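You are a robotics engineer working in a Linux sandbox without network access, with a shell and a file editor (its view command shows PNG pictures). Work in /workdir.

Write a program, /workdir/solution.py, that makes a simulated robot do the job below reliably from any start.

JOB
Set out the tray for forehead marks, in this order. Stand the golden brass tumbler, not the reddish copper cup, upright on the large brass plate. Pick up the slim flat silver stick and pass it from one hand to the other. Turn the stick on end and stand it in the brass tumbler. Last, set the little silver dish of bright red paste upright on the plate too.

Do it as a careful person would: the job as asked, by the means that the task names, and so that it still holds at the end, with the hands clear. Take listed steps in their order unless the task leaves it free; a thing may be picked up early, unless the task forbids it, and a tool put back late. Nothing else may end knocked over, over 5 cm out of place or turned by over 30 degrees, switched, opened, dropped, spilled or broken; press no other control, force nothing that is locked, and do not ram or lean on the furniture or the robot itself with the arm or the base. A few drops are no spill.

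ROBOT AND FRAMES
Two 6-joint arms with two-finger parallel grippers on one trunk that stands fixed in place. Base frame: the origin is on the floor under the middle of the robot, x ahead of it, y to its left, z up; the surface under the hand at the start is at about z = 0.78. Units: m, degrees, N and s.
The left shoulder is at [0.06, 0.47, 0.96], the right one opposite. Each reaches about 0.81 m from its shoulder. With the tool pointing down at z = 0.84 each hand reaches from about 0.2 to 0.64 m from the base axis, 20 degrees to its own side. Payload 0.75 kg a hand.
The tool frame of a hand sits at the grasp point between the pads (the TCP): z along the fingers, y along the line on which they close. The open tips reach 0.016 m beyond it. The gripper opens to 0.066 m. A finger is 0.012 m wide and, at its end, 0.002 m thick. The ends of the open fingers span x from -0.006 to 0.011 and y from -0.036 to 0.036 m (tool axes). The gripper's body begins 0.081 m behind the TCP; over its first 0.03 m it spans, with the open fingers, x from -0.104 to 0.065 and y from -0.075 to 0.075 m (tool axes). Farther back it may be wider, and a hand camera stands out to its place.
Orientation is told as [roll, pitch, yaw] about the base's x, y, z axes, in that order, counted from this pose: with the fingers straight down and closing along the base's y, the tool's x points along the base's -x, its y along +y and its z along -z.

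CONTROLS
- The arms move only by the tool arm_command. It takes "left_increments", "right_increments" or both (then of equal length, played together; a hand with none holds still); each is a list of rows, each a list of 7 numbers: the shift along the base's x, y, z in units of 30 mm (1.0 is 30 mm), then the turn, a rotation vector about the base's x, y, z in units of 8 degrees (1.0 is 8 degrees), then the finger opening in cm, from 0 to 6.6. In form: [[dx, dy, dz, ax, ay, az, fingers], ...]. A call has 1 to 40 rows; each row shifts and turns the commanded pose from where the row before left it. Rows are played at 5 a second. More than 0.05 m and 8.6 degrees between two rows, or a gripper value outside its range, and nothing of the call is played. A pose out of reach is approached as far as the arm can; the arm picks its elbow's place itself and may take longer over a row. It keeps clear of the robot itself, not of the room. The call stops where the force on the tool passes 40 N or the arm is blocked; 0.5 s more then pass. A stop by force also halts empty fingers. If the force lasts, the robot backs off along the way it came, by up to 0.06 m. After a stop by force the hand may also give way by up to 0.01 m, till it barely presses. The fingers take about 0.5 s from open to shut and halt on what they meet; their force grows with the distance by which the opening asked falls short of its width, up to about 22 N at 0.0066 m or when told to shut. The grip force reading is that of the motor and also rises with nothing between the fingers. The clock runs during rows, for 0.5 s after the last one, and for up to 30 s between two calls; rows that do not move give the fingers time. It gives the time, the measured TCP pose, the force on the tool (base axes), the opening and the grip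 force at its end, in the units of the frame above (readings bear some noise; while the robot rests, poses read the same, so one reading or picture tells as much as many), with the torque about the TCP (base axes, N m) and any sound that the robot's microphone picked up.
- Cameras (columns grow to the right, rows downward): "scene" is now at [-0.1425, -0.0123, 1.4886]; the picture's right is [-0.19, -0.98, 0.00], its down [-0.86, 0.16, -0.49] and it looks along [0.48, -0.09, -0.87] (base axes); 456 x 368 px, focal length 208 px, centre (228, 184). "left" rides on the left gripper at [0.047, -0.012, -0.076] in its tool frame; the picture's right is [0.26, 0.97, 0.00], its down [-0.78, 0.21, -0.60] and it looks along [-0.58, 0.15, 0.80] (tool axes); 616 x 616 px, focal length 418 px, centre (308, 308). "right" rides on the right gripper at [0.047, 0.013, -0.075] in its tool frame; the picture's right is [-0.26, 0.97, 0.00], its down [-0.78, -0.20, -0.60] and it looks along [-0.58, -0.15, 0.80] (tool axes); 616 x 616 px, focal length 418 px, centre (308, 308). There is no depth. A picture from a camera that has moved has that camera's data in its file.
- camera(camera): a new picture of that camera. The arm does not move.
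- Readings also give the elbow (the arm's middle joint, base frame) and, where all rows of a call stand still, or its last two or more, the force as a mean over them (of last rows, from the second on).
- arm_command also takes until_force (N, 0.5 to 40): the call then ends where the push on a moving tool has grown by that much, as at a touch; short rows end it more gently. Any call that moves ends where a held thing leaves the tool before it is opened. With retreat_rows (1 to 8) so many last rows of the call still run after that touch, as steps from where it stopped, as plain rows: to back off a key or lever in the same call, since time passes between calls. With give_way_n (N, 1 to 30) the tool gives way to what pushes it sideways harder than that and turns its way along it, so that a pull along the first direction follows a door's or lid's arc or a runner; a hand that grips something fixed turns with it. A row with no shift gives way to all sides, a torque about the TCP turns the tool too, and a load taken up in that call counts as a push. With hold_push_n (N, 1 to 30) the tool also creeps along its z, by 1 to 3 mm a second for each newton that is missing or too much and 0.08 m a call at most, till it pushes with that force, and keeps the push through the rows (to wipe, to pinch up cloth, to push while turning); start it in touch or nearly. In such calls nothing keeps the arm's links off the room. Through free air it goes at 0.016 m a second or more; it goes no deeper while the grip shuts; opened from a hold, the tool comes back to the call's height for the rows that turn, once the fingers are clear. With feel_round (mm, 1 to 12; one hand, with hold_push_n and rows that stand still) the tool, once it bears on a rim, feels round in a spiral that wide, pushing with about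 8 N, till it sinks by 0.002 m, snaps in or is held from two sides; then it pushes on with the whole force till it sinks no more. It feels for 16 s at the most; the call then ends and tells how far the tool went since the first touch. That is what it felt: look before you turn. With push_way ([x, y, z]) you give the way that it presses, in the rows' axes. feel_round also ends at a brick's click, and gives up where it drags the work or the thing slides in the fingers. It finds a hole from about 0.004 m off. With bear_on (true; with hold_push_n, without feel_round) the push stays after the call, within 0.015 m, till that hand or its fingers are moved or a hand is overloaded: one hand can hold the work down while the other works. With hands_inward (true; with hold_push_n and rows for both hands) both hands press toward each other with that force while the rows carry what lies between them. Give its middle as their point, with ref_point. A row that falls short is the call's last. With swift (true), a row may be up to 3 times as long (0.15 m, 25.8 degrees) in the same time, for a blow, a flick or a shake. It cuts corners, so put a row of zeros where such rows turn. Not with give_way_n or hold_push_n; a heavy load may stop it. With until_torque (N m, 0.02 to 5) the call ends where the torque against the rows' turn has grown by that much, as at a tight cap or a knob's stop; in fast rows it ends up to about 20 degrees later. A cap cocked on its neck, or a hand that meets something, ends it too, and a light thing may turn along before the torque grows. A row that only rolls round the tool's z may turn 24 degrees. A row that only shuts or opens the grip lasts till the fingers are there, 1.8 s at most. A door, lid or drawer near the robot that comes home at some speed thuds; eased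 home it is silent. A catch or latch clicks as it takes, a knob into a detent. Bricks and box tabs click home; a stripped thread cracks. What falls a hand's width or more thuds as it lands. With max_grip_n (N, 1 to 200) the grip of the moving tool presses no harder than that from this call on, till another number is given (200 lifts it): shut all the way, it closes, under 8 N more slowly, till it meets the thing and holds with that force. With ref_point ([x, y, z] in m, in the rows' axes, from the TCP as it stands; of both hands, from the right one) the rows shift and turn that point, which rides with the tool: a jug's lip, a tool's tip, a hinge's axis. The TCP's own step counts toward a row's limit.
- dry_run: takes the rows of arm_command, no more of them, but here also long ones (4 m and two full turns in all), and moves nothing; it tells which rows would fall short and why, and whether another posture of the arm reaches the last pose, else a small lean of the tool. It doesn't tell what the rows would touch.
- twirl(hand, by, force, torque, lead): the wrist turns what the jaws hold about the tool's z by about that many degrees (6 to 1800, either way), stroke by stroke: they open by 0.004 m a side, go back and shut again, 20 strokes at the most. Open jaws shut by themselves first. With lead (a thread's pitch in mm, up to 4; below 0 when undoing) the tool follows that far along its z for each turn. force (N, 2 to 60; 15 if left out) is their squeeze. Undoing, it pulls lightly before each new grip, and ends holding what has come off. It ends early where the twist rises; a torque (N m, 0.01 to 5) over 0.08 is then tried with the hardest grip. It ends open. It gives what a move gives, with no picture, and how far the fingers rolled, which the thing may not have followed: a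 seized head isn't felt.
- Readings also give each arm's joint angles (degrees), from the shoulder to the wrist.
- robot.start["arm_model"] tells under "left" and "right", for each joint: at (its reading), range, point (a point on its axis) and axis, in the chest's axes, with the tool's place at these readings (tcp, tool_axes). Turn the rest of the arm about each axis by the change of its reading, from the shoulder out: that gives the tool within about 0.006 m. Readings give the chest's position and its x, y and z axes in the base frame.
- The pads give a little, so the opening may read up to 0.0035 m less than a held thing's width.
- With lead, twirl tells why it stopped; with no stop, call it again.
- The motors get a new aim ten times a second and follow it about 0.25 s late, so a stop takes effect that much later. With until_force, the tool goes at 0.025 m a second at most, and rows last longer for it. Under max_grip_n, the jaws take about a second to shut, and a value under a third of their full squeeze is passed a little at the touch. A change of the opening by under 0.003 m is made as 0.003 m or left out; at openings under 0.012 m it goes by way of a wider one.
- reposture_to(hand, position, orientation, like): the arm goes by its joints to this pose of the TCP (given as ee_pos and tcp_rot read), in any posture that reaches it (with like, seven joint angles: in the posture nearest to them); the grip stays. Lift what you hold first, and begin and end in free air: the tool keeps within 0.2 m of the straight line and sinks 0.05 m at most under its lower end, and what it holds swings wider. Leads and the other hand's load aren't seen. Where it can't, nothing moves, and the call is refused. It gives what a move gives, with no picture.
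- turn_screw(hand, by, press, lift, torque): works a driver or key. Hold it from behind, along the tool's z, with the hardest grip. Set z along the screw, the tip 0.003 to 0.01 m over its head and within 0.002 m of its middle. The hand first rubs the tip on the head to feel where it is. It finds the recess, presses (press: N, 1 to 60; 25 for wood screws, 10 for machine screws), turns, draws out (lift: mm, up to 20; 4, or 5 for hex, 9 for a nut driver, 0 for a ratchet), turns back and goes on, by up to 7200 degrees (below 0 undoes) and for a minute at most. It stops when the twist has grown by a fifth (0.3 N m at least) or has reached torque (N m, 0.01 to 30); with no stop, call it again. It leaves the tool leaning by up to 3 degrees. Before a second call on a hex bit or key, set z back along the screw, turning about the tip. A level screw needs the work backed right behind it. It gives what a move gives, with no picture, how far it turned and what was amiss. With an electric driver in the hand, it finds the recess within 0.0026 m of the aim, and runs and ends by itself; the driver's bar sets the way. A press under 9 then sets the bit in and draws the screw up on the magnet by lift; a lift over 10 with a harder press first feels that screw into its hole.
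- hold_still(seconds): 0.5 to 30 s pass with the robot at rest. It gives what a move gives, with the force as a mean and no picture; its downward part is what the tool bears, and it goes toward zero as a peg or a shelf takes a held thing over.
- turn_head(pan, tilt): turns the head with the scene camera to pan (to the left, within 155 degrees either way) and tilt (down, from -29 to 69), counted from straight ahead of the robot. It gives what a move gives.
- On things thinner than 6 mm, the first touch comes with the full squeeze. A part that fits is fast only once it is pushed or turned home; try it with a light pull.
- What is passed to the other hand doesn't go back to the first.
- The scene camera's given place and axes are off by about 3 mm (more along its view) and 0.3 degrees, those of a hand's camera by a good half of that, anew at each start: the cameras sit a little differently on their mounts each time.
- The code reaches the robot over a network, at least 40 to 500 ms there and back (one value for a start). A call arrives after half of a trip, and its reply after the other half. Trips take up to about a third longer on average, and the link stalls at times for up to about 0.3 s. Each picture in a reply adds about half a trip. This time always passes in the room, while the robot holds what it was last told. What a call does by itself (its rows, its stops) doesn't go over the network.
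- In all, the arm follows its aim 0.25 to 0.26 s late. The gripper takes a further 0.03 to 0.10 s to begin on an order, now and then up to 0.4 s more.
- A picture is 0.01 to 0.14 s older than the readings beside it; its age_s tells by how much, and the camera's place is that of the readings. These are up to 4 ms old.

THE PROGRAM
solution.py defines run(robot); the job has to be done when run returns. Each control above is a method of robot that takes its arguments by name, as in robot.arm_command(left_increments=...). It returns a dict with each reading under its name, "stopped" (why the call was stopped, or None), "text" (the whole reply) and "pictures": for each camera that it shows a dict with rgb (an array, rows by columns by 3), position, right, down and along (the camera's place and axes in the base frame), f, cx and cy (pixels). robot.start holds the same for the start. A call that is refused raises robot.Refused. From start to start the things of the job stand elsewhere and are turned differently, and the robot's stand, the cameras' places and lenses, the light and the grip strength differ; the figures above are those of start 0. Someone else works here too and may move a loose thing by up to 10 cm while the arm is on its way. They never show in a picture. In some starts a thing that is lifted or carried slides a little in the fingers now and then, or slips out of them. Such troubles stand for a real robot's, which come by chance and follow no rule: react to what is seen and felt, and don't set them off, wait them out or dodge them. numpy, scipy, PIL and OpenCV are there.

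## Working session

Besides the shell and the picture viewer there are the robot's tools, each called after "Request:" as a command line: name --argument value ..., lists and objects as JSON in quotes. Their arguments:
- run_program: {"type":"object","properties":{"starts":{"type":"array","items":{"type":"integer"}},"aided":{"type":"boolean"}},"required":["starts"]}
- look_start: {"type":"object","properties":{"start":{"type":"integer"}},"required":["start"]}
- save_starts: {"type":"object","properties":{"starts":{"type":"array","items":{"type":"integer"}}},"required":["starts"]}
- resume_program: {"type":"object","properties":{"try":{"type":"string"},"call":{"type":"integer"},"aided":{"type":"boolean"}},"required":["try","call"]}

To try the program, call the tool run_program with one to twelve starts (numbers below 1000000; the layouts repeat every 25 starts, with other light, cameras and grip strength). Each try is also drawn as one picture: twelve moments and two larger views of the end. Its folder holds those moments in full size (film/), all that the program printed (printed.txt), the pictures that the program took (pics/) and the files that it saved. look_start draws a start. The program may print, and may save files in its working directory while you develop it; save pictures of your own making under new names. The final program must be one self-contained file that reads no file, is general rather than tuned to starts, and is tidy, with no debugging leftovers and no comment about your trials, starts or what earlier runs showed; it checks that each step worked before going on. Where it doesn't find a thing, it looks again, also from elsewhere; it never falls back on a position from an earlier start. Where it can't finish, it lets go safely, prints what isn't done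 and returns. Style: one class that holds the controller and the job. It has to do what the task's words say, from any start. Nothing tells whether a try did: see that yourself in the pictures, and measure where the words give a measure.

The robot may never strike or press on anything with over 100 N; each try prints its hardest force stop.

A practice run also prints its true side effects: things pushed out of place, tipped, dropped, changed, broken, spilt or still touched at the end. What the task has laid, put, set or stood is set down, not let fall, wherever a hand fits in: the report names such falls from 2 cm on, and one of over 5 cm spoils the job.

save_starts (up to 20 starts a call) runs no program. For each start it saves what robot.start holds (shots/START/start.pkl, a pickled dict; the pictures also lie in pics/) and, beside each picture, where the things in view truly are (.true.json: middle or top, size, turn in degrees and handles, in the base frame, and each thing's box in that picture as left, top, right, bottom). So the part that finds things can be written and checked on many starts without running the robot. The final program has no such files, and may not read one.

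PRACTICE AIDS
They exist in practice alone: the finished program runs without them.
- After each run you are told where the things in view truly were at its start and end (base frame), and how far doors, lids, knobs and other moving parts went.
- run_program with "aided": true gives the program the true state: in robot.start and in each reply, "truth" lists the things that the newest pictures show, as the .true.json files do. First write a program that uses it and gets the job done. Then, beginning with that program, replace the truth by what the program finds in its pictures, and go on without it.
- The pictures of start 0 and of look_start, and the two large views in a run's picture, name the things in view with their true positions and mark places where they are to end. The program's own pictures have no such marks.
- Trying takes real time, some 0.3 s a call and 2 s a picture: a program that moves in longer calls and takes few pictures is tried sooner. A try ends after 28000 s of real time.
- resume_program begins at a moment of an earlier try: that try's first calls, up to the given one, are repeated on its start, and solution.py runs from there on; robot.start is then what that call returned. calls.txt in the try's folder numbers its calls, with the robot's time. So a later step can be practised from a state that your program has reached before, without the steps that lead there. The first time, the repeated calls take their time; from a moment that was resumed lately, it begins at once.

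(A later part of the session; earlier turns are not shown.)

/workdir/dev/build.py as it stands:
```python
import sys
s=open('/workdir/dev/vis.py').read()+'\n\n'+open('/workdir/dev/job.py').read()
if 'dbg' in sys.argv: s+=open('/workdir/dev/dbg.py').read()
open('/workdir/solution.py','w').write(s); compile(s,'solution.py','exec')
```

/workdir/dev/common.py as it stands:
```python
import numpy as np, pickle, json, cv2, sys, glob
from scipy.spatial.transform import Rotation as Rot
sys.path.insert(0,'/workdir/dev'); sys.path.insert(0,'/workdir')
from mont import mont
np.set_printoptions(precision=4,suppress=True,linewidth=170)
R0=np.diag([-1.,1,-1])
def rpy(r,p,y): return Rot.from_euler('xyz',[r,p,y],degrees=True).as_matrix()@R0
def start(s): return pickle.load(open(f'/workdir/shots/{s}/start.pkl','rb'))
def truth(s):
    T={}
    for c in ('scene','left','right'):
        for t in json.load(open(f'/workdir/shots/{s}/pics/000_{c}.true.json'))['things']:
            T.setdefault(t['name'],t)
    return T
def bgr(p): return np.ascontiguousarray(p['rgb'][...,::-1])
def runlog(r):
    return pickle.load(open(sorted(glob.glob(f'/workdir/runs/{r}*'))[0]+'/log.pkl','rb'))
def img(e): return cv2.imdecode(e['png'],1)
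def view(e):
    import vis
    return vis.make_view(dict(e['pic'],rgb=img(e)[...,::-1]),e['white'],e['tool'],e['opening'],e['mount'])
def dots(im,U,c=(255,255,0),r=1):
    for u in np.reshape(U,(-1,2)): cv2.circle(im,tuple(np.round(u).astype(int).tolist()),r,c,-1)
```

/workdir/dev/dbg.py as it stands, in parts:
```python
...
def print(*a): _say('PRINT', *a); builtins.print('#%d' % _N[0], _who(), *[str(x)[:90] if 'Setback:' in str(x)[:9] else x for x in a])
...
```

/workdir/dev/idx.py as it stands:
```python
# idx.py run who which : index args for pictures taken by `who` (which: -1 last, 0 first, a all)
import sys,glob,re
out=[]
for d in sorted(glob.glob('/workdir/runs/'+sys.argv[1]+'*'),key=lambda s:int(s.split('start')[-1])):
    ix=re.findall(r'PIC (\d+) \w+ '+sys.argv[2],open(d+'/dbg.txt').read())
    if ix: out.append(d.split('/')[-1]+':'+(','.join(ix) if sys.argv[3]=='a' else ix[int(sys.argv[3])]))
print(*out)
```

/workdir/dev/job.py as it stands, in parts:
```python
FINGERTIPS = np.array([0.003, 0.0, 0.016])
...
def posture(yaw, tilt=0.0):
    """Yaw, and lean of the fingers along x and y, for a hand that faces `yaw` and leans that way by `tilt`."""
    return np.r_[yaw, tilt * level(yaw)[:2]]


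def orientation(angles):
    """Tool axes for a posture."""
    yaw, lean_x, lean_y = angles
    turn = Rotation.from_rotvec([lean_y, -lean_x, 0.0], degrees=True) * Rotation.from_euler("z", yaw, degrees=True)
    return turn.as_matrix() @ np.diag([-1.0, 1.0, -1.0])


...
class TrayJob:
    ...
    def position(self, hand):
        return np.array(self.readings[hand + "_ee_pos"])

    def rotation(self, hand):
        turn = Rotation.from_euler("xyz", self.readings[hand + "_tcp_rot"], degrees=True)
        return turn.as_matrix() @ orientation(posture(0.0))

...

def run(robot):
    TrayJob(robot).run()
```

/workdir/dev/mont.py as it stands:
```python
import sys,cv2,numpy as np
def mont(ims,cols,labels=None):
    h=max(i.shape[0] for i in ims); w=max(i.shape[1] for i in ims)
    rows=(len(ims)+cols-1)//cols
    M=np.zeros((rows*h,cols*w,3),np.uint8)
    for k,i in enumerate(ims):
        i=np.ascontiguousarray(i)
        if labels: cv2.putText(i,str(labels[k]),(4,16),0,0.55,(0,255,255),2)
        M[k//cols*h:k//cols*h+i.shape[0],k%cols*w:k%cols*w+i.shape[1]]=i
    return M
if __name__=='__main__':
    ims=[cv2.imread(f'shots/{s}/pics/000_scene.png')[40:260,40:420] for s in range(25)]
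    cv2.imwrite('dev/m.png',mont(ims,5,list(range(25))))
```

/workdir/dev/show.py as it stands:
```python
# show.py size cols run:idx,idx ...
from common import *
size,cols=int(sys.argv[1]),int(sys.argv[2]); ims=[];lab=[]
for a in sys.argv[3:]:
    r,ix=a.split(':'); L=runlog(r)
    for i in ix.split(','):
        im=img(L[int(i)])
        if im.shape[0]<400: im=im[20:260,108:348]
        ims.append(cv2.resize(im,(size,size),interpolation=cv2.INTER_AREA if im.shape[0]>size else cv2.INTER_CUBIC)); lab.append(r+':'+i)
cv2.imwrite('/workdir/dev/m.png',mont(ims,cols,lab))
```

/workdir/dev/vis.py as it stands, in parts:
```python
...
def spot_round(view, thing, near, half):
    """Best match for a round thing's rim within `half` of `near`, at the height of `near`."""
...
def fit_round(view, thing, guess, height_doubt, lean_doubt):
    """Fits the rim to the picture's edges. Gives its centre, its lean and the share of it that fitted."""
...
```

Request:
run_program --starts '[13,14,15,16,17,18,19,20,21,22,23,24]' --aided true

```text
start 13: the program ran to its end; ended at 315 s after 223 calls; force stops 0; side effects: none; picture: runs/009_start13/film.png
truly, at the start (base frame, m): brass tumbler middle [0.474, 0.239, 0.826], turned 11.0 degrees; brass offering plate middle [0.45, 0.0, 0.792], turned -90.0 degrees; silver tilak stick middle [0.514, -0.151, 0.784], turned 168.0 degrees; kumkum paste dish middle [0.502, -0.213, 0.786], turned -100.0 degrees; white tube rack middle [0.618, 0.425, 0.9], turned -88.0 degrees; shallow white basket middle [0.618, 0.425, 0.953], turned -88.0 degrees; steel water jug middle [0.65, 0.12, 0.843], turned -90.0 degrees; copper cup middle [0.64, 0.0, 0.818], turned -90.0 degrees; soap paste dish middle [0.61, 0.222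, 0.787], turned -90.0 degrees
truly, at the end (base frame, m): brass tumbler middle [0.426, 0.027, 0.831], turned 20.0 degrees; brass offering plate middle [0.449, -0.001, 0.792], turned -90.0 degrees; silver tilak stick middle [0.413, 0.02, 0.842], turned -4.0 degrees; kumkum paste dish middle [0.489, -0.033, 0.791], turned -112.0 degrees; white tube rack middle [0.618, 0.425, 0.9], turned -88.0 degrees; shallow white basket middle [0.618, 0.425, 0.953], turned -88.0 degrees; soap paste dish middle [0.61, 0.222, 0.787], turned -90.0 degrees
truly, parts that move: top right drawer unit drawer slides from 0 (shut) to 470 (open) mm: 0 at the start, 0 to 0 on the way, 0 at the end; casket lid turns from 0 (shut) to 105 (open) degrees: -0 at the start, -0 to -0 on the way, -0 at the end; second right drawer unit drawer slides from 0 (shut) to 470 (open) mm: 0 at the start, 0 to 0 on the way, 0 at the end

start 14: the program ran to its end; ended at 850 s after 567 calls; force stops 0; side effects: none; picture: runs/009_start14/film.png
truly, at the start (base frame, m): brass tumbler middle [0.302, 0.297, 0.826], turned 139.0 degrees; brass offering plate middle [0.35, 0.05, 0.792], turned -90.0 degrees; silver tilak stick middle [0.22, -0.2, 0.784], turned 119.0 degrees; kumkum paste dish middle [0.382, -0.141, 0.786], turned -110.0 degrees; white tube rack middle [0.518, 0.475, 0.9], turned -88.0 degrees; shallow white basket middle [0.518, 0.475, 0.953], turned -88.0 degrees; steel water jug middle [0.55, 0.17, 0.843], turned -90.0 degrees; soap paste dish middle [0.51, 0.272, 0.787], turned -90.0 degrees; alcove light switch rocker middle [0.69, 0.231, 1.263], turned to 7.0 degrees (shut -7.0, open 7.0); sponge middle [0.55, -0.13, 0.796]; copper cup middle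 [0.54, 0.05, 0.818], turned -90.0 degrees; steel water pot middle [0.636, 0.418, 0.813], turned -90.0 degrees
truly, at the end (base frame, m): brass tumbler middle [0.331, 0.084, 0.831], turned 140.0 degrees; brass offering plate middle [0.35, 0.05, 0.792], turned -90.0 degrees; silver tilak stick middle [0.22, -0.2, 0.784], turned 119.0 degrees; kumkum paste dish middle [0.382, -0.141, 0.786], turned -110.0 degrees; white tube rack middle [0.518, 0.475, 0.9], turned -88.0 degrees; shallow white basket middle [0.518, 0.475, 0.953], turned -88.0 degrees; soap paste dish middle [0.51, 0.272, 0.787], turned -90.0 degrees; steel water jug middle [0.55, 0.17, 0.843], turned -90.0 degrees; sponge middle [0.55, -0.13, 0.796]; copper cup middle [0.54, 0.05, 0.818], turned -90.0 degrees
truly, parts that move: alcove light switch rocker turns from -7 (shut) to 7 (open) degrees: 7 at the start, 7 to 7 on the way, 7 at the end; casket lid turns from 0 (shut) to 105 (open) degrees: -0 at the start, -0 to -0 on the way, -0 at the end
#101 run<run Setback: the stick is not where it was
#157 run<run Setback: the stick is not where it was
#213 run<run Setback: the stick is not where it was
#269 run<run Setback: the stick is not where it was
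#325 run<run Setback: the stick is not where it was
#341 run<run Setback: the stick is not where it was
#397 run<run Setback: the stick is not where it was
#453 run<run Setback: the stick is not where it was
#509 run<run Setback: the stick is not where it was
#565 run<run Setback: the stick is not where it was
#567 run<run Not done: place_stick

start 15: the program ran to its end; ended at 332 s after 218 calls; force stops 0; side effects: none; picture: runs/009_start15/film.png
truly, at the start (base frame, m): brass tumbler middle [0.253, 0.228, 0.826], turned -108.0 degrees; brass offering plate middle [0.35, 0.0, 0.792], turned -90.0 degrees; silver tilak stick middle [0.422, -0.176, 0.784], turned -136.0 degrees; kumkum paste dish middle [0.423, -0.263, 0.786], turned 88.0 degrees; steel water jug middle [0.55, 0.12, 0.843], turned -90.0 degrees; soap paste dish middle [0.51, 0.222, 0.787], turned -90.0 degrees; copper cup middle [0.54, 0.0, 0.818], turned -90.0 degrees; white tube rack middle [0.518, 0.425, 0.9], turned -88.0 degrees; shallow white basket middle [0.518, 0.425, 0.953], turned -88.0 degrees; sponge middle [0.55, -0.18, 0.796]
truly, at the end (base frame, m): brass tumbler middle [0.326, 0.034, 0.831], turned -106.0 degrees; brass offering plate middle [0.35, -0.001, 0.792], turned -90.0 degrees; silver tilak stick middle [0.321, 0.044, 0.841], turned -53.0 degrees; kumkum paste dish middle [0.379, -0.037, 0.791], turned 69.0 degrees; white tube rack middle [0.518, 0.425, 0.9], turned -88.0 degrees; shallow white basket middle [0.518, 0.425, 0.953], turned -88.0 degrees; soap paste dish middle [0.51, 0.222, 0.787], turned -90.0 degrees; steel water jug middle [0.55, 0.12, 0.843], turned -90.0 degrees; sponge middle [0.55, -0.18, 0.796]; copper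 cup middle [0.54, 0.0, 0.818], turned -90.0 degrees; steel water pot middle [0.636, 0.368, 0.813], turned -90.0 degrees
truly, parts that move: top right drawer unit drawer slides from 0 (shut) to 470 (open) mm: 0 at the start, 0 to 0 on the way, 0 at the end; second right drawer unit drawer slides from 0 (shut) to 470 (open) mm: 0 at the start, 0 to 0 on the way, 0 at the end; casket lid turns from 0 (shut) to 105 (open) degrees: -0 at the start, -0 to -0 on the way, -0 at the end
#12 run<run Setback: the tumbler is not where it was

start 16: the program ran to its end; ended at 293 s after 229 calls; force stops 0; side effects: none; picture: runs/009_start16/film.png
truly, at the start (base frame, m): brass tumbler middle [0.394, 0.239, 0.826], turned 121.0 degrees; brass offering plate middle [0.4, 0.05, 0.792], turned -90.0 degrees; silver tilak stick middle [0.395, -0.142, 0.784], turned -92.0 degrees; kumkum paste dish middle [0.492, -0.132, 0.786], turned -178.0 degrees; sponge middle [0.6, -0.13, 0.796]; copper cup middle [0.59, 0.05, 0.818], turned -90.0 degrees; steel water jug middle [0.6, 0.17, 0.843], turned -90.0 degrees
truly, at the end (base frame, m): brass tumbler middle [0.38, 0.076, 0.831], turned 122.0 degrees; brass offering plate middle [0.401, 0.049, 0.792], turned -90.0 degrees; silver tilak stick middle [0.372, 0.085, 0.842], turned -54.0 degrees; kumkum paste dish middle [0.425, 0.012, 0.791], turned 155.0 degrees; white tube rack middle [0.567, 0.475, 0.9], turned -88.0 degrees; shallow white basket middle [0.567, 0.475, 0.953], turned -88.0 degrees; soap paste dish middle [0.56, 0.272, 0.787], turned -90.0 degrees; steel water jug middle [0.6, 0.17, 0.843], turned -90.0 degrees
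truly, parts that move: top right drawer unit drawer slides from 0 (shut) to 470 (open) mm: 0 at the start, 0 to 0 on the way, 0 at the end; casket lid turns from 0 (shut) to 105 (open) degrees: -0 at the start, -0 to -0 on the way, -0 at the end; second right drawer unit drawer slides from 0 (shut) to 470 (open) mm: 0 at the start, 0 to 0 on the way, 0 at the end

start 17: the program ran to its end; ended at 276 s after 201 calls; force stops 0; side effects: none; picture: runs/009_start17/film.png
truly, at the start (base frame, m): brass tumbler middle [0.382, 0.245, 0.826], turned -175.0 degrees; brass offering plate middle [0.343, -0.036, 0.792], turned -87.0 degrees; silver tilak stick middle [0.32, -0.299, 0.784], turned -77.0 degrees; kumkum paste dish middle [0.504, -0.24, 0.786], turned 85.0 degrees; steel water jug middle [0.6, 0.07, 0.843], turned -90.0 degrees; soap paste dish middle [0.56, 0.172, 0.787], turned -90.0 degrees; copper cup middle [0.59, -0.05, 0.818], turned -90.0 degrees; white tube rack middle [0.567, 0.375, 0.9], turned -88.0 degrees; shallow white basket middle [0.567, 0.375, 0.953], turned -88.0 degrees
truly, at the end (base frame, m): brass tumbler middle [0.318, -0.012, 0.831], turned -175.0 degrees; brass offering plate middle [0.34, -0.04, 0.792], turned -87.0 degrees; silver tilak stick middle [0.312, -0.004, 0.841], turned -59.0 degrees; kumkum paste dish middle [0.366, -0.046, 0.791], turned 42.0 degrees; white tube rack middle [0.567, 0.375, 0.9], turned -88.0 degrees; shallow white basket middle [0.567, 0.375, 0.953], turned -88.0 degrees; soap paste dish middle [0.56, 0.172, 0.787], turned -90.0 degrees; sponge middle [0.6, -0.23, 0.796]; steel water jug middle [0.6, 0.07, 0.843], turned -90.0 degrees
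truly, parts that move: top right drawer unit drawer slides from 0 (shut) to 470 (open) mm: 0 at the start, 0 to 0 on the way, 0 at the end; second right drawer unit drawer slides from 0 (shut) to 470 (open) mm: 0 at the start, 0 to 0 on the way, 0 at the end; casket lid turns from 0 (shut) to 105 (open) degrees: -0 at the start, -0 to -0 on the way, -0 at the end

start 18: the program ran to its end; ended at 340 s after 241 calls; force stops 0; side effects: none; picture: runs/009_start18/film.png
truly, at the start (base frame, m): brass tumbler middle [0.424, 0.301, 0.826], turned 162.0 degrees; brass offering plate middle [0.45, 0.0, 0.792], turned -90.0 degrees; silver tilak stick middle [0.411, -0.221, 0.784], turned -108.0 degrees; kumkum paste dish middle [0.49, -0.265, 0.786], turned -126.0 degrees; white tube rack middle [0.617, 0.425, 0.9], turned -88.0 degrees; soap paste dish middle [0.61, 0.222, 0.787], turned -90.0 degrees; steel water jug middle [0.65, 0.12, 0.843], turned -90.0 degrees; shallow white basket middle [0.617, 0.425, 0.953], turned -88.0 degrees; copper cup middle [0.64, 0.0, 0.818], turned -90.0 degrees
truly, at the end (base frame, m): brass tumbler middle [0.427, 0.029, 0.831], turned 162.0 degrees; brass offering plate middle [0.45, -0.001, 0.792], turned -90.0 degrees; silver tilak stick middle [0.426, 0.033, 0.84], turned -65.0 degrees; kumkum paste dish middle [0.483, -0.03, 0.791], turned -165.0 degrees; white tube rack middle [0.617, 0.425, 0.9], turned -88.0 degrees; shallow white basket middle [0.617, 0.425, 0.953], turned -88.0 degrees; soap paste dish middle [0.61, 0.222, 0.787], turned -90.0 degrees
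truly, parts that move: top right drawer unit drawer slides from 0 (shut) to 470 (open) mm: 0 at the start, 0 to 0 on the way, 0 at the end; second right drawer unit drawer slides from 0 (shut) to 470 (open) mm: 0 at the start, 0 to 0 on the way, 0 at the end; casket lid turns from 0 (shut) to 105 (open) degrees: -0 at the start, -0 to -0 on the way, -0 at the end
#185 run<run Setback: the fingers did not get the dish

start 19: the program ran to its end; ended at 282 s after 224 calls; force stops 0; side effects: none; picture: runs/009_start19/film.png
truly, at the start (base frame, m): brass tumbler middle [0.317, 0.28, 0.826], turned -77.0 degrees; brass offering plate middle [0.35, 0.05, 0.792], turned -90.0 degrees; silver tilak stick middle [0.263, -0.186, 0.784], turned -64.0 degrees; kumkum paste dish middle [0.439, -0.16, 0.786], turned -143.0 degrees; steel water jug middle [0.55, 0.17, 0.843], turned -90.0 degrees; soap paste dish middle [0.51, 0.272, 0.787], turned -90.0 degrees; copper cup middle [0.54, 0.05, 0.818], turned -90.0 degrees; white tube rack middle [0.517, 0.475, 0.9], turned -88.0 degrees; shallow white basket middle [0.517, 0.475, 0.953], turned -88.0 degrees; sponge middle [0.55, -0.13, 0.796]; alcove light switch rocker middle [0.69, 0.232, 1.263], turned to 7.0 degrees (shut -7.0, open 7.0)
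truly, at the end (base frame, m): brass tumbler middle [0.337, 0.084, 0.831], turned -77.0 degrees; brass offering plate middle [0.35, 0.05, 0.792], turned -90.0 degrees; silver tilak stick middle [0.328, 0.092, 0.842], turned -63.0 degrees; kumkum paste dish middle [0.36, 0.008, 0.791], turned 176.0 degrees; white tube rack middle [0.517, 0.475, 0.9], turned -88.0 degrees; shallow white basket middle [0.517, 0.475, 0.953], turned -88.0 degrees; soap paste dish middle [0.51, 0.272, 0.787], turned -90.0 degrees; steel water jug middle [0.55, 0.17, 0.843], turned -90.0 degrees; sponge middle [0.55, -0.13, 0.796]; copper cup middle [0.54, 0.05, 0.818], turned -90.0 degrees
truly, parts that move: alcove light switch rocker turns from -7 (shut) to 7 (open) degrees: 7 at the start, 7 to 7 on the way, 7 at the end; casket lid turns from 0 (shut) to 105 (open) degrees: -0 at the start, -0 to -0 on the way, -0 at the end

start 20: the program ran to its end; ended at 374 s after 231 calls; force stops 0; side effects: none; picture: runs/009_start20/film.png
truly, at the start (base frame, m): brass tumbler middle [0.364, 0.179, 0.826], turned -67.0 degrees; brass offering plate middle [0.386, 0.002, 0.792], turned 95.0 degrees; silver tilak stick middle [0.295, -0.192, 0.784], turned -30.0 degrees; kumkum paste dish middle [0.398, -0.213, 0.786], turned 37.0 degrees; sponge middle [0.6, -0.18, 0.796]; copper cup middle [0.59, 0.0, 0.818], turned -90.0 degrees; steel water jug middle [0.6, 0.12, 0.843], turned -90.0 degrees; soap paste dish middle [0.56, 0.222, 0.787], turned -90.0 degrees; white tube rack middle [0.567, 0.425, 0.9], turned -88.0 degrees
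truly, at the end (base frame, m): brass tumbler middle [0.357, 0.03, 0.831], turned -68.0 degrees; brass offering plate middle [0.386, 0.002, 0.792], turned 95.0 degrees; silver tilak stick middle [0.348, 0.037, 0.842], turned -46.0 degrees; kumkum paste dish middle [0.421, -0.023, 0.791], turned 40.0 degrees; white tube rack middle [0.567, 0.425, 0.9], turned -88.0 degrees; shallow white basket middle [0.567, 0.425, 0.953], turned -88.0 degrees; soap paste dish middle [0.56, 0.222, 0.787], turned -90.0 degrees; steel water jug middle [0.6, 0.12, 0.843], turned -90.0 degrees; sponge middle [0.6, -0.18, 0.796]
truly, parts that move: top right drawer unit drawer slides from 0 (shut) to 470 (open) mm: 0 at the start, 0 to 0 on the way, 0 at the end; casket lid turns from 0 (shut) to 105 (open) degrees: -0 at the start, -0 to -0 on the way, -0 at the end

start 21: the program ran to its end; ended at 278 s after 215 calls; force stops 0; side effects: none; picture: runs/009_start21/film.png
truly, at the start (base frame, m): brass tumbler middle [0.278, 0.232, 0.826], turned 159.0 degrees; brass offering plate middle [0.424, 0.036, 0.792], turned 90.0 degrees; silver tilak stick middle [0.436, -0.226, 0.784], turned 164.0 degrees; kumkum paste dish middle [0.442, -0.126, 0.786], turned -92.0 degrees; white tube rack middle [0.568, 0.475, 0.9], turned -88.0 degrees; steel water jug middle [0.6, 0.17, 0.843], turned -90.0 degrees; shallow white basket middle [0.568, 0.475, 0.953], turned -88.0 degrees; soap paste dish middle [0.56, 0.272, 0.787], turned -90.0 degrees; copper cup middle [0.59, 0.05, 0.818], turned -90.0 degrees; alcove light switch rocker middle [0.74, 0.231, 1.263], turned to 7.0 degrees (shut -7.0, open 7.0); top right drawer unit drawer middle [0.493,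 0.098, 0.659], slid to 0.0 (shut 0.0, open 0.47); steel water pot middle [0.686, 0.418, 0.813], turned -90.0 degrees
truly, at the end (base frame, m): brass tumbler middle [0.399, 0.063, 0.831], turned 161.0 degrees; brass offering plate middle [0.423, 0.035, 0.792], turned 90.0 degrees; silver tilak stick middle [0.392, 0.069, 0.841], turned -47.0 degrees; kumkum paste dish middle [0.442, 0.028, 0.791], turned -99.0 degrees; white tube rack middle [0.568, 0.475, 0.9], turned -88.0 degrees; shallow white basket middle [0.568, 0.475, 0.953], turned -88.0 degrees; soap paste dish middle [0.56, 0.272, 0.787], turned -90.0 degrees; steel water jug middle [0.6, 0.17, 0.843], turned -90.0 degrees
truly, parts that move: alcove light switch rocker turns from -7 (shut) to 7 (open) degrees: 7 at the start, 7 to 7 on the way, 7 at the end; top right drawer unit drawer slides from 0 (shut) to 470 (open) mm: 0 at the start, 0 to 0 on the way, 0 at the end; second right drawer unit drawer slides from 0 (shut) to 470 (open) mm: 0 at the start, 0 to 0 on the way, 0 at the end; casket lid turns from 0 (shut) to 105 (open) degrees: -0 at the start, -0 to -0 on the way, -0 at the end

start 22: the program ran to its end; ended at 329 s after 209 calls; force stops 0; side effects: none; picture: runs/009_start22/film.png
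truly, at the start (base frame, m): brass tumbler middle [0.418, 0.257, 0.826], turned 119.0 degrees; brass offering plate middle [0.375, 0.028, 0.792], turned 83.0 degrees; silver tilak stick middle [0.29, -0.241, 0.784], turned -97.0 degrees; kumkum paste dish middle [0.368, -0.194, 0.786], turned -96.0 degrees; sponge middle [0.6, -0.18, 0.796]; copper cup middle [0.59, 0.0, 0.818], turned -90.0 degrees; white tube rack middle [0.568, 0.425, 0.9], turned -88.0 degrees; steel water jug middle [0.6, 0.12, 0.843], turned -90.0 degrees; shallow white basket middle [0.568, 0.425, 0.953], turned -88.0 degrees; soap paste dish middle [0.56, 0.222, 0.787], turned -90.0 degrees
truly, at the end (base frame, m): brass tumbler middle [0.34, 0.056, 0.831], turned 128.0 degrees; brass offering plate middle [0.375, 0.028, 0.792], turned 82.0 degrees; silver tilak stick middle [0.334, 0.069, 0.842], turned -53.0 degrees; kumkum paste dish middle [0.402, -0.004, 0.791], turned -83.0 degrees; white tube rack middle [0.568, 0.425, 0.9], turned -88.0 degrees; shallow white basket middle [0.568, 0.425, 0.953], turned -88.0 degrees; soap paste dish middle [0.56, 0.222, 0.787], turned -90.0 degrees; steel water jug middle [0.6, 0.12, 0.843], turned -90.0 degrees; sponge middle [0.6, -0.18, 0.796]
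truly, parts that move: top right drawer unit drawer slides from 0 (shut) to 470 (open) mm: 0 at the start, 0 to 0 on the way, 0 at the end; casket lid turns from 0 (shut) to 105 (open) degrees: -0 at the start, -0 to -0 on the way, -0 at the end; second right drawer unit drawer slides from 0 (shut) to 470 (open) mm: 0 at the start, 0 to 0 on the way, 0 at the end

start 23: the program ran to its end; ended at 323 s after 225 calls; force stops 0; side effects: none; picture: runs/009_start23/film.png
truly, at the start (base frame, m): brass tumbler middle [0.402, 0.182, 0.826], turned 135.0 degrees; brass offering plate middle [0.426, -0.04, 0.792], turned 87.0 degrees; silver tilak stick middle [0.356, -0.243, 0.784], turned 93.0 degrees; kumkum paste dish middle [0.55, -0.225, 0.786], turned -74.0 degrees; steel water jug middle [0.65, 0.07, 0.843], turned -90.0 degrees; soap paste dish middle [0.61, 0.172, 0.787], turned -90.0 degrees; copper cup middle [0.64, -0.05, 0.818], turned -90.0 degrees
truly, at the end (base frame, m): brass tumbler middle [0.401, -0.009, 0.831], turned 133.0 degrees; brass offering plate middle [0.426, -0.04, 0.792], turned 87.0 degrees; silver tilak stick middle [0.398, -0.003, 0.84], turned -50.0 degrees; kumkum paste dish middle [0.55, -0.225, 0.786], turned -74.0 degrees; white tube rack middle [0.618, 0.375, 0.9], turned -88.0 degrees; shallow white basket middle [0.618, 0.375, 0.953], turned -88.0 degrees; soap paste dish middle [0.61, 0.172, 0.787], turned -90.0 degrees
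truly, parts that move: top right drawer unit drawer slides from 0 (shut) to 470 (open) mm: 0 at the start, 0 to 0 on the way, 0 at the end; second right drawer unit drawer slides from 0 (shut) to 470 (open) mm: 0 at the start, 0 to 0 on the way, 0 at the end
#169 run<run Setback: the plate is not where it was
#176 run<run Setback: the plate is not where it was
#182 run<run Setback: the plate is not where it was
#188 run<run Setback: the plate is not where it was
#194 run<run Setback: the plate is not where it was
#200 run<run Setback: the plate is not where it was
#206 run<run Setback: the plate is not where it was
#212 run<run Setback: the plate is not where it was
#218 run<run Setback: the plate is not where it was
#224 run<run Setback: the plate is not where it was
#225 run<run Not done: place_dish

start 24: the program ran to its end; ended at 298 s after 183 calls; force stops 0; side effects: brass tumbler tipped; brass tumbler was let fall 5 cm into its place; picture: runs/009_start24/film.png
truly, at the start (base frame, m): brass tumbler middle [0.415, 0.246, 0.826], turned -95.0 degrees; brass offering plate middle [0.346, 0.039, 0.792], turned -17.0 degrees; silver tilak stick middle [0.318, -0.193, 0.784], turned 171.0 degrees; kumkum paste dish middle [0.494, -0.179, 0.786], turned 101.0 degrees; white tube rack middle [0.568, 0.475, 0.9], turned -88.0 degrees; steel water jug middle [0.6, 0.17, 0.843], turned -90.0 degrees; soap paste dish middle [0.56, 0.272, 0.787], turned -90.0 degrees; shallow white basket middle [0.568, 0.475, 0.953], turned -88.0 degrees; copper cup middle [0.59, 0.05, 0.818], turned -90.0 degrees; sponge middle [0.6, -0.13, 0.796]; alcove light switch rocker middle [0.74, 0.231, 1.263], turned to 7.0 degrees (shut -7.0, open 7.0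); top right drawer unit drawer middle [0.493, 0.098, 0.659], slid to 0.0 (shut 0.0, open 0.47)
truly, at the end (base frame, m): brass tumbler middle [0.453, 0.127, 0.807], turned -129.0 degrees; brass offering plate middle [0.346, 0.039, 0.792], turned -17.0 degrees; silver tilak stick middle [0.318, -0.193, 0.784], turned 171.0 degrees; kumkum paste dish middle [0.494, -0.179, 0.786], turned 101.0 degrees; white tube rack middle [0.568, 0.475, 0.9], turned -88.0 degrees; shallow white basket middle [0.568, 0.475, 0.953], turned -88.0 degrees; soap paste dish middle [0.56, 0.272, 0.787], turned -90.0 degrees; steel water jug middle [0.6, 0.17, 0.843], turned -90.0 degrees; sponge middle [0.6, -0.13, 0.796]
truly, parts that move: alcove light switch rocker turns from -7 (shut) to 7 (open) degrees: 7 at the start, 7 to 7 on the way, 7 at the end; top right drawer unit drawer slides from 0 (shut) to 470 (open) mm: 0 at the start, 0 to 0 on the way, 0 at the end; casket lid turns from 0 (shut) to 105 (open) degrees: -0 at the start, -0 to -0 on the way, -0 at the end; second right drawer unit drawer slides from 0 (shut) to 470 (open) mm: 0 at the start, 0 to 0 on the way, 0 at the end
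#25 run<run Setback: stopped in row 11 (left hand): the held thing left the tool; the commanded pose i
#44 run<run Setback: the tumbler is not to be seen
#62 run<run Setback: the tumbler is not to be seen
#80 run<run Setback: the tumbler is not to be seen
#98 run<run Setback: the tumbler is not to be seen
#116 run<run Setback: the tumbler is not to be seen
#134 run<run Setback: the tumbler is not to be seen
#145 run<run Setback: the tumbler is not where it was
#164 run<run Setback: the tumbler is not to be seen
#182 run<run Setback: the tumbler is not to be seen
#183 run<run Not done: place_tumbler
```

```bash
cd /workdir/runs; grep -m1 -B42 "PRINT" 009_start14/dbg.txt | grep "PIC\|spot" | cut -c1-150 | paste - - | tail -9; for s in 17 21 23; do echo == $s; grep -A2 "PIC.*survey_plate<place_dish" 009_start$s/dbg.txt | head -3| cut -c1-150; done; echo; grep -m1 -B9 "PRINT" 009_start18/dbg.txt | cut -c1-150; cd ../dev; python3 show.py 330 4 009_start17:$(python3 idx.py 009_start17 'survey_plate<place_dish' 0 | cut -d: -f2) $(python3 idx.py 009_start2[13] 'survey_plate<place_dish' 0) $(python3 idx.py 009_start14 'find_stick' 0)
```

```text
      spot_stick  {score=0.287 head=[ 0.2236 -0.2461  0.784 ] heading=290}	  PIC 20 right pick_stick<place_stick
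      spot_stick  {score=0.000 head=[ 0.2089 -0.2489  0.8403] heading=281}	
== 17
  PIC 36 right survey_plate<place_dish
      spot_round plate ([ 0.3462 -0.0013  0.7998], 0.544)
      fit_round plate {centre=[0.3513 0.0037 0.7977] lean=[ 0.0758 -0.0441] support=0.760 shown=0.875}
== 21
  PIC 36 right survey_plate<place_dish
      spot_round plate ([0.4172 0.0551 0.8009], 0.676)
      fit_round plate {centre=[0.4175 0.0492 0.8047] lean=[-0.0303 -0.001 ] support=0.562 shown=0.719}
== 23
  PIC 36 right survey_plate<place_dish
      spot_round plate ([ 0.3963 -0.0498  0.8028], 0.327)
PRINT Setback: the plate is not where it was

#179 250 r move<close_in 2 [ 0.9 -0.5  2.8] -> [ 488.6 -274.1  809.6] w65.5 g 0.0 F [8.7, 2.1, -0.8] 
  PIC 41 right close_in<place_dish
      spot_round dish ([ 0.489  -0.2686  0.7902], 0.988)
      fit_round dish {centre=[ 0.4887 -0.2698  0.7913] lean=[-0.085  -0.0036] support=0.885 shown=1.000}
#181 252 r move<place_dish 3 [ 0.6  1.2 -9.3] -> [ 491.1 -273.   809.3] w65.5 g 0.1 F [-3.2, -1.2, 5.3] 
#182 253 r move<place_dish 3 [-1.9  0.1 -9. ] -> [ 490.5 -273.2  801.2] w65.5 g 0.1 F [3.1, 0.5, 5.0] 
  PIC 42 right place_dish<run
#184 255 r grip<take 4 [0. 0. 0.] -> [ 489.3 -272.9  799.7] w45.5 g 0.0 F [-6.9, -0.8, 3.2] 
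#185 257 r grip<take 4 [0. 0. 0.] -> [ 489.2 -272.4  799.8] w65.5 g 0.2 F [4.2, 0.2, 0.2] 
PRINT Setback: the fingers did not get the dish
```

View /workdir/dev/m.png

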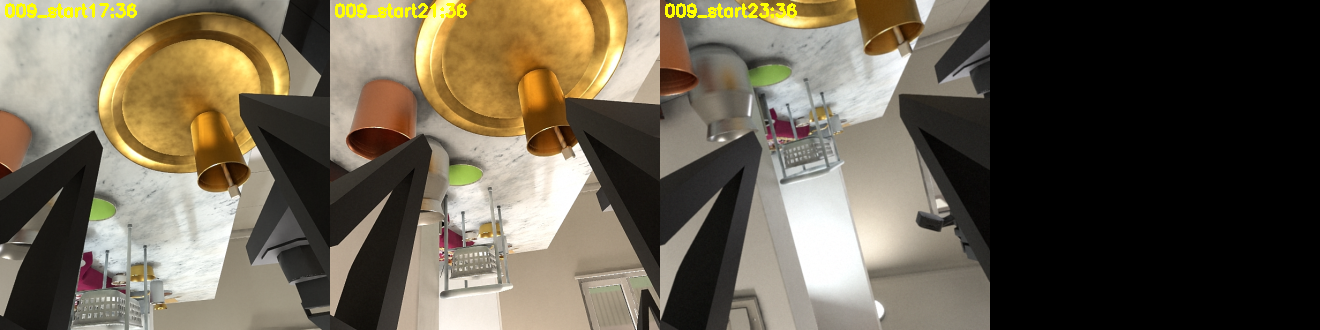

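```bash
cd /workdir/dev; cat > off.py <<'E'
# hand-reading minus truth at pick and at set-down, and scene errors
from common import *
import vis
N={'tumbler':'brass tumbler','dish':'kumkum paste dish'}
def tr(L,i,name):
    for e in L[i:]+L[:i][::-1]:
        for t in e['truth'] or []:
            if t['name']==name: return np.array(t['centre'])
for name,th in (('tumbler',vis.TUMBLER),('dish',vis.DISH)):
  D=[]
  for d in sorted(sum((glob.glob('/workdir/runs/'+a+'*') for a in sys.argv[1:]),[])):
    L=pickle.load(open(d+'/log.pkl','rb'))
    I=[i for i,e in enumerate(L) if e['who']=='set_on_plate<place_'+name and e['camera']!='scene']
    if not I: continue
    j=max(i for i,e in enumerate(L) if e['who']=='close_in<place_'+name and i<I[-1])
    f=[f for f in L[j]['fits'] if f[0]=='fit_round'][0][2]
    o1=(f.centre-tr(L,j,N[name]))[:2]
    e=L[I[-1]]; v=view(e); t=tr(L,I[-1],N[name]); 
    g=v.tcp+v.tool[:,2]*.07; g[2]=.785+th.height
    g,sc=vis.spot_round(v,th,g,.04); f2=vis.fit_round(v,th,g,.01,.05)
    o2=(v.tcp+Rot.from_rotvec([*-f2.lean,0]).apply(f2.centre-v.tcp)*.8+.2*(f2.centre-v.tcp)-t)[:2]
    # scene sight of held thing
    k=max(i for i,e in enumerate(L) if e['who']=='set_on_plate<place_'+name and e['camera']=='scene'); vs=view(L[k]); th_=tr(L,k,N[name])
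    near=th_+[0,0,th.height/2]; g,sc=vis.spot_round(vs,th,near,.04); f3=vis.fit_round(vs,th,g,.002,.005)
    pl=[f for f in L[k]['fits'] if f[0]=='fit_round']; pt=tr(L,k,'brass offering plate')
    rel=(f3.centre-near)[:2]-((pl[0][2].centre-pt)[:2] if pl else 0)
    D.append(np.r_[o1,o2-o1,sc*.1,f3.support*.1,rel,np.linalg.norm((t-pt)[:2]),np.arccos(-v.tool[2,2])*.0573]*1e3)
  D=np.round(D).astype(int); print(name,'pick off xy | place-pick | scene score, support, rel err | r on plate, tilt'); print('\n'.join(str(r.tolist()) for r in D.T))
E
python3 off.py 008 009; python3 show.py 330 4 $(python3 - <<'E'
import re
for s in (13,17,21,19):
    print(f'009_start{s}:'+re.findall(r'PIC (\d+) scene set_on_plate<place_dish',open(f'/workdir/runs/009_start{s}/dbg.txt').read())[-1])
for s in (13,17,21,19):
    print(f'009_start{s}:'+re.findall(r'PIC (\d+) scene set_on_plate<place_tumbler',open(f'/workdir/runs/009_start{s}/dbg.txt').read())[-1])
E
)
```

```text
tumbler pick off xy | place-pick | scene score, support, rel err | r on plate, tilt
[-3, -3, -2, -2, -2, -2, -1, -2, -2, 0, 0, -4, -2, -3, -1, -1, -2, -2, -2, -1, 1, -4, -2]
[-3, 3, 4, 7, 2, 3, 3, -5, 0, 8, 4, 2, 3, -3, -1, -1, 9, 1, -2, 2, 8, 7, -1]
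[-1, 6, 2, 0, 3, 1, 4, 1, -2, 3, 4, 1, 5, -1, 0, -1, 4, 5, 3, 3, 0, 8, 2]
[-4, -2, -3, -2, 0, 1, -2, -6, -3, 0, -1, 7, -1, -3, -4, -3, 9, -7, -1, -4, 3, 1, -5]
[58, 59, 58, 47, 55, 58, 72, 59, 62, 50, 64, 57, 45, 46, 51, 51, 70, 55, 71, 56, 53, 54, 57]
[45, 51, 53, 51, 53, 47, 39, 50, 42, 58, 50, 52, 45, 47, 43, 49, 55, 67, 45, 43, 71, 68, 52]
[-34, -5, -32, -33, -51, -21, -41, -20, -34, -43, -37, -16, -18, -16, -38, -40, -51, -4, -48, -47, -41, 2, -47]
[-8, -6, -5, -2, -14, -2, -2, -4, -1, 0, -10, -1, -2, -3, -7, -10, -7, -3, -19, -9, -5, 1, -4]
[44, 40, 38, 39, 42, 40, 38, 42, 39, 37, 36, 37, 38, 39, 42, 34, 36, 38, 36, 41, 38, 45, 42]
[13, 13, 13, 15, 13, 15, 13, 15, 13, 15, 13, 15, 15, 13, 13, 13, 13, 15, 13, 15, 13, 14, 16]
dish pick off xy | place-pick | scene score, support, rel err | r on plate, tilt
[0, 2, 4, -6, -5, 0, 1, 3, -1, -3, 0, 0, 0, 4, -4, 5, -1, -1, -2, 3, -5]
[-2, -3, -3, -3, -1, -2, -7, -3, -4, -3, 0, -1, -2, -1, -2, 1, -5, -2, -5, -4, 0]
[1, 0, 0, 2, 4, 2, 5, -1, 2, 0, -1, 0, 1, -1, -2, -1, 1, -2, 2, 0, 1]
[0, 3, 1, 1, -2, 3, -5, 2, -2, 2, 2, 1, 4, 1, 3, 4, 4, 3, -1, 3, 2]
[75, 72, 75, 69, 75, 62, 20, 83, 49, 59, 3, 77, 76, 73, 84, 11, 74, 3, 81, 58, 85]
[60, 64, 78, 59, 70, 77, 69, 90, 50, 55, 39, 82, 81, 76, 78, 57, 95, 56, 71, 85, 71]
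[-3, -4, -3, -6, -7, -4, -5, -6, -3, -7, -13, -8, -5, -3, -1, -5, -8, -1, -1, -12, -2]
[-2, -4, 1, 0, 1, 1, 1, -1, 0, 1, -9, -3, 0, 0, -1, -1, -4, 1, 1, -5, -1]
[41, 42, 44, 46, 50, 50, 42, 45, 45, 42, 45, 50, 51, 47, 45, 25, 45, 43, 43, 20, 42]
[20, 24, 19, 19, 19, 19, 19, 19, 20, 19, 18, 32, 20, 19, 19, 19, 21, 18, 19, 26, 19]
```

View /workdir/dev/m.png

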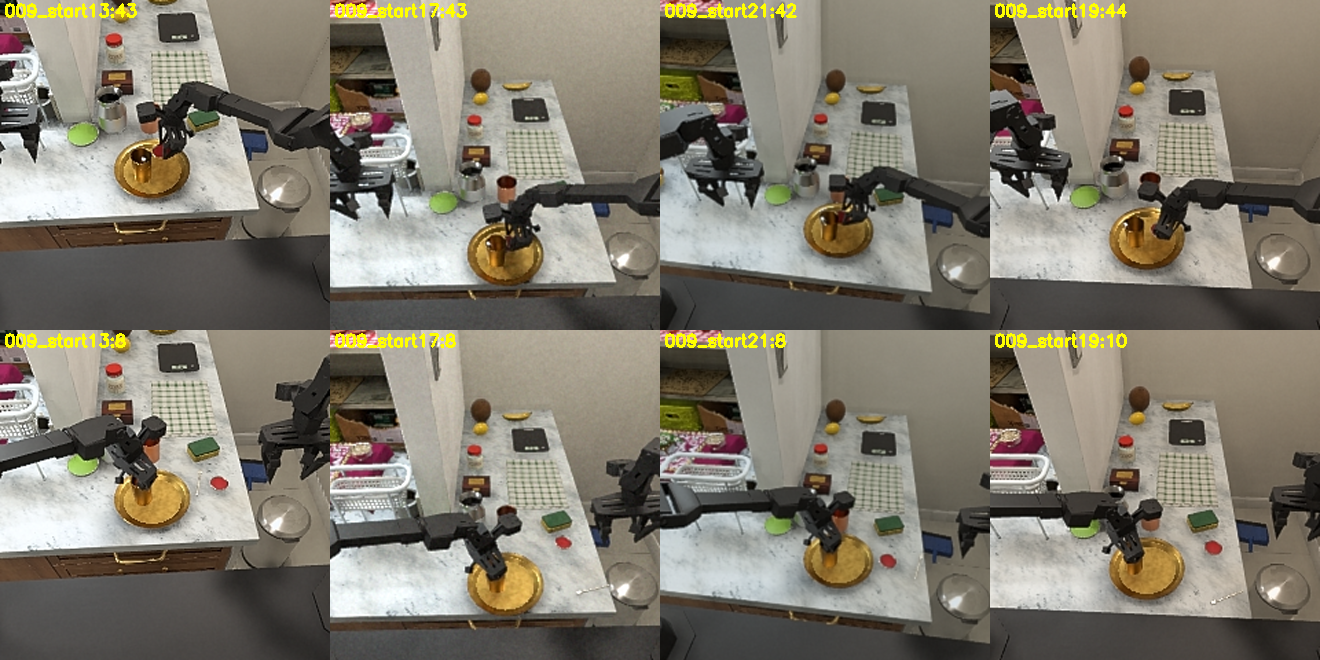

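```bash
cd /workdir/dev; grep -m1 -B75 "PRINT" ../runs/009_start14/dbg.txt | grep "PIC\|spot_stick" | cut -c1-110 | tail -14 | paste - -; grep -A3 -m1 "PIC 19" ../runs/009_start14/dbg.txt | cut -c1-130; grep -B2 -m1 "PRINT" ../runs/009_start14/dbg.txt | head -1| cut -c1-130; python3 - <<'E'
from common import *
L=runlog('009_start18')
for i in (41,42,43,44,45):
    print(i,L[i]['who'],[ (t['centre'],t['tilt']) for t in L[i]['truth'] if 'kumkum' in t['name']])
E
python3 show.py 330 4 009_start18:41,42 009_start14:12,13,14,15,18,19
```

```text
  PIC 13 scene find<on_plate	  PIC 14 scene find<place_stick
  PIC 15 right look_around<find_stick	      spot_stick  {score=0.279 head=[ 0.2465 -0.3003  0.784 ] heading=84}
  PIC 16 right look_around<find_stick	      spot_stick  {score=0.256 head=[ 0.6349 -0.2923  0.784 ] heading=84}
  PIC 17 right look_around<find_stick	      spot_stick  {score=0.537 head=[ 0.2014 -0.2383  0.784 ] heading=296}
  PIC 18 right pick_stick<place_stick	      spot_stick  {score=0.517 head=[ 0.217  -0.2469  0.784 ] heading=293}
  PIC 19 right pick_stick<place_stick	      spot_stick  {score=0.287 head=[ 0.2236 -0.2461  0.784 ] heading=290}
  PIC 20 right pick_stick<place_stick	      spot_stick  {score=0.000 head=[ 0.2089 -0.2489  0.8403] heading=281}
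  PIC 19 right pick_stick<place_stick
      spot_stick  {score=0.287 head=[ 0.2236 -0.2461  0.784 ] heading=290}
#62 92 r move<pick_stick 6 [ 22.8 -13.7 -48.5] -> [ 184.7 -188.7  854.3] w30.0 g 0.1 F [0.6, 1.3, 5.6] 
#63 93 r move<pick_stick 6 [ 22.9 -13.4 -48.3] -> [ 184.6 -188.9  854.1] w30.0 g 0.1 F [-0.4, 1.5, 5.5] 
  PIC 20 right pick_stick<place_stick
41 close_in<place_dish [([0.49, -0.265, 0.786], 0)]
42 place_dish<run [([0.49, -0.265, 0.786], 0)]
43 find<<genexpr> [([0.489, -0.225, 0.786], 0)]
44 find<<genexpr> [([0.489, -0.225, 0.786], 0)]
45 find<<genexpr> [([0.489, -0.225, 0.786], 0)]
```

View /workdir/dev/m.png

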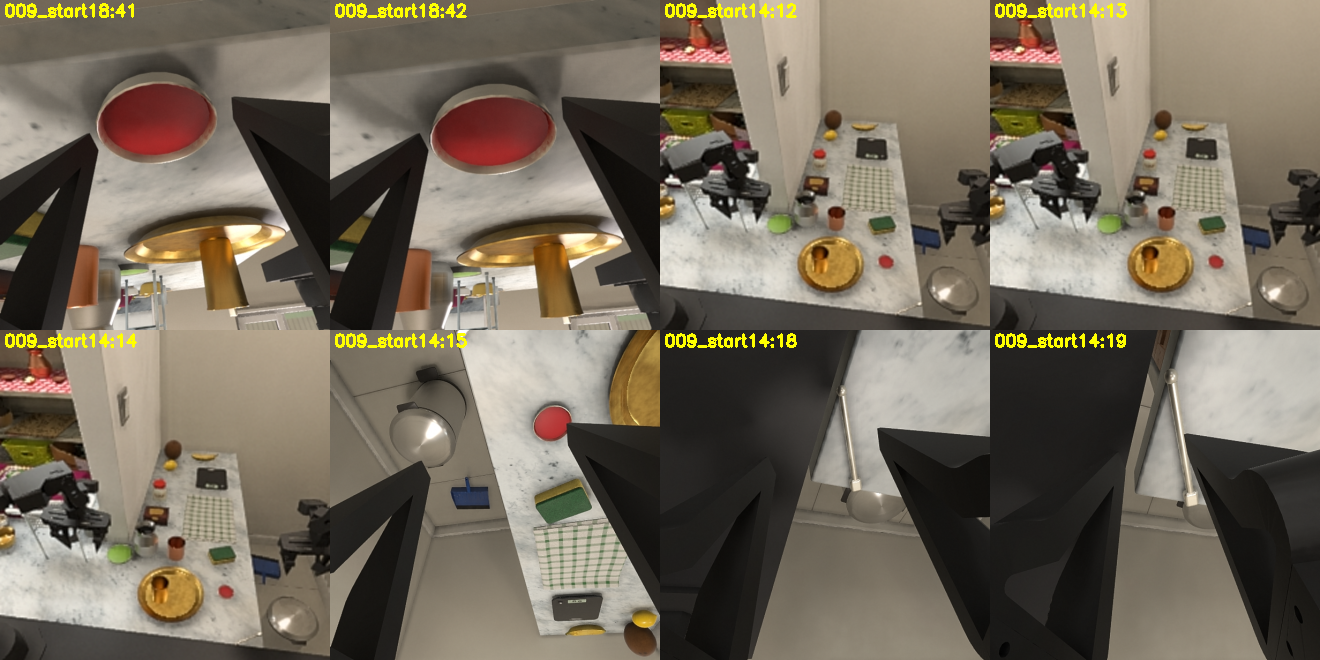

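```bash
cd /workdir/dev; cat > probe.py <<'E'
import sys
s=open('/workdir/dev/vis.py').read()+'\n\n'+open('/workdir/dev/job.py').read()
s=s.replace('def run(robot):\n    TrayJob(robot).run()\n','')+open(sys.argv[1]).read()
open('/workdir/solution.py','w').write(s); compile(s,'solution.py','exec')
E
cat > p_keep.py <<'E'
def run(robot):
    j=TrayJob(robot); h='right'
    def dry(p,ang,op):
        R=orientation(ang); t=p-R@FINGERTIPS; up=t+[0,0,.2]
        rv=Rotation.from_matrix(R@j.rotation(h).T).as_rotvec(degrees=True)
        rows=[[*((up-j.position(h))/.03),*(rv/8),op]]+[[0,0,-.02/.03,0,0,0,op]]*10
        return robot.dry_run(right_increments=np.round(rows,4).tolist())['text']
    print(dry(np.array([.185,-.2,.781]),posture(-70),3.0)[:900])
    import re
    out=[]
    for name,ang,op in (('-70',posture(-70),3.),('-90',posture(-90),3.),('-90 op6',posture(-90),6.6),('90',posture(90),3.),('0',posture(0),3.),('170',posture(170),3.),('-90 lean-15',np.array([-90,-15,0.]),3.)):
        res=[]
        for x in (.18,.19,.2,.21,.22,.23,.25):
            t=dry(np.array([x,-.2,.781]),ang,op); out.append(t)
            m=re.search(r'rows? (\d+)',t); res.append(m[1] if m and 'short' in t else '-')
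        print(name,res)
    open('dry.txt','w').write('\n'.join(out))
E
python3 probe.py p_keep.py
```

```text
(no output)
```

Request:
run_program --starts '[14]' --aided true

```text
start 14: the program ran to its end; ended at 4 s after 50 calls; force stops 0; side effects: none; picture: runs/010_start14/film.png
truly, at the start (base frame, m): brass tumbler middle [0.302, 0.297, 0.826], turned 139.0 degrees; brass offering plate middle [0.35, 0.05, 0.792], turned -90.0 degrees; silver tilak stick middle [0.22, -0.2, 0.784], turned 119.0 degrees; kumkum paste dish middle [0.382, -0.141, 0.786], turned -110.0 degrees; white tube rack middle [0.518, 0.475, 0.9], turned -88.0 degrees; shallow white basket middle [0.518, 0.475, 0.953], turned -88.0 degrees; steel water jug middle [0.55, 0.17, 0.843], turned -90.0 degrees; soap paste dish middle [0.51, 0.272, 0.787], turned -90.0 degrees; alcove light switch rocker middle [0.69, 0.231, 1.263], turned to 7.0 degrees (shut -7.0, open 7.0); sponge middle [0.55, -0.13, 0.796]; copper cup middle [0.54, 0.05, 0.818], turned -90.0 degrees; steel water pot middle [0.636, 0.418, 0.813], turned -90.0 degrees
truly, at the end (base frame, m): brass tumbler middle [0.302, 0.297, 0.826], turned 139.0 degrees; brass offering plate middle [0.35, 0.05, 0.792], turned -90.0 degrees; silver tilak stick middle [0.22, -0.2, 0.784], turned 119.0 degrees; kumkum paste dish middle [0.382, -0.141, 0.786], turned -110.0 degrees; white tube rack middle [0.518, 0.475, 0.9], turned -88.0 degrees; shallow white basket middle [0.518, 0.475, 0.953], turned -88.0 degrees; steel water jug middle [0.55, 0.17, 0.843], turned -90.0 degrees; soap paste dish middle [0.51, 0.272, 0.787], turned -90.0 degrees; alcove light switch rocker middle [0.69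, 0.231, 1.263], turned to 7.0 degrees (shut -7.0, open 7.0); sponge middle [0.55, -0.13, 0.796]; copper cup middle [0.54, 0.05, 0.818], turned -90.0 degrees; steel water pot middle [0.636, 0.418, 0.813], turned -90.0 degrees
truly, parts that move: alcove light switch rocker turns from -7 (shut) to 7 (open) degrees: 7 at the start, 7 to 7 on the way, 7 at the end
right hand would fall short: row 9, 10, 11 (row 9: the arm would meet the robot's body; short by 0.006 m and 0.0 degrees; no clear posture reaches the last pose from here)
-70 ['9', '9', '9', '9', '10', '11', '-']
-90 ['9', '9', '9', '9', '10', '11', '-']
-90 op6 ['9', '9', '9', '9', '10', '11', '-']
90 ['9', '9', '9', '9', '10', '11', '-']
0 ['9', '11', '-', '-', '-', '-', '-']
170 ['9', '10', '11', '-', '-', '-', '-']
-90 lean-15 ['10', '10', '10', '10', '-', '-', '-']
```

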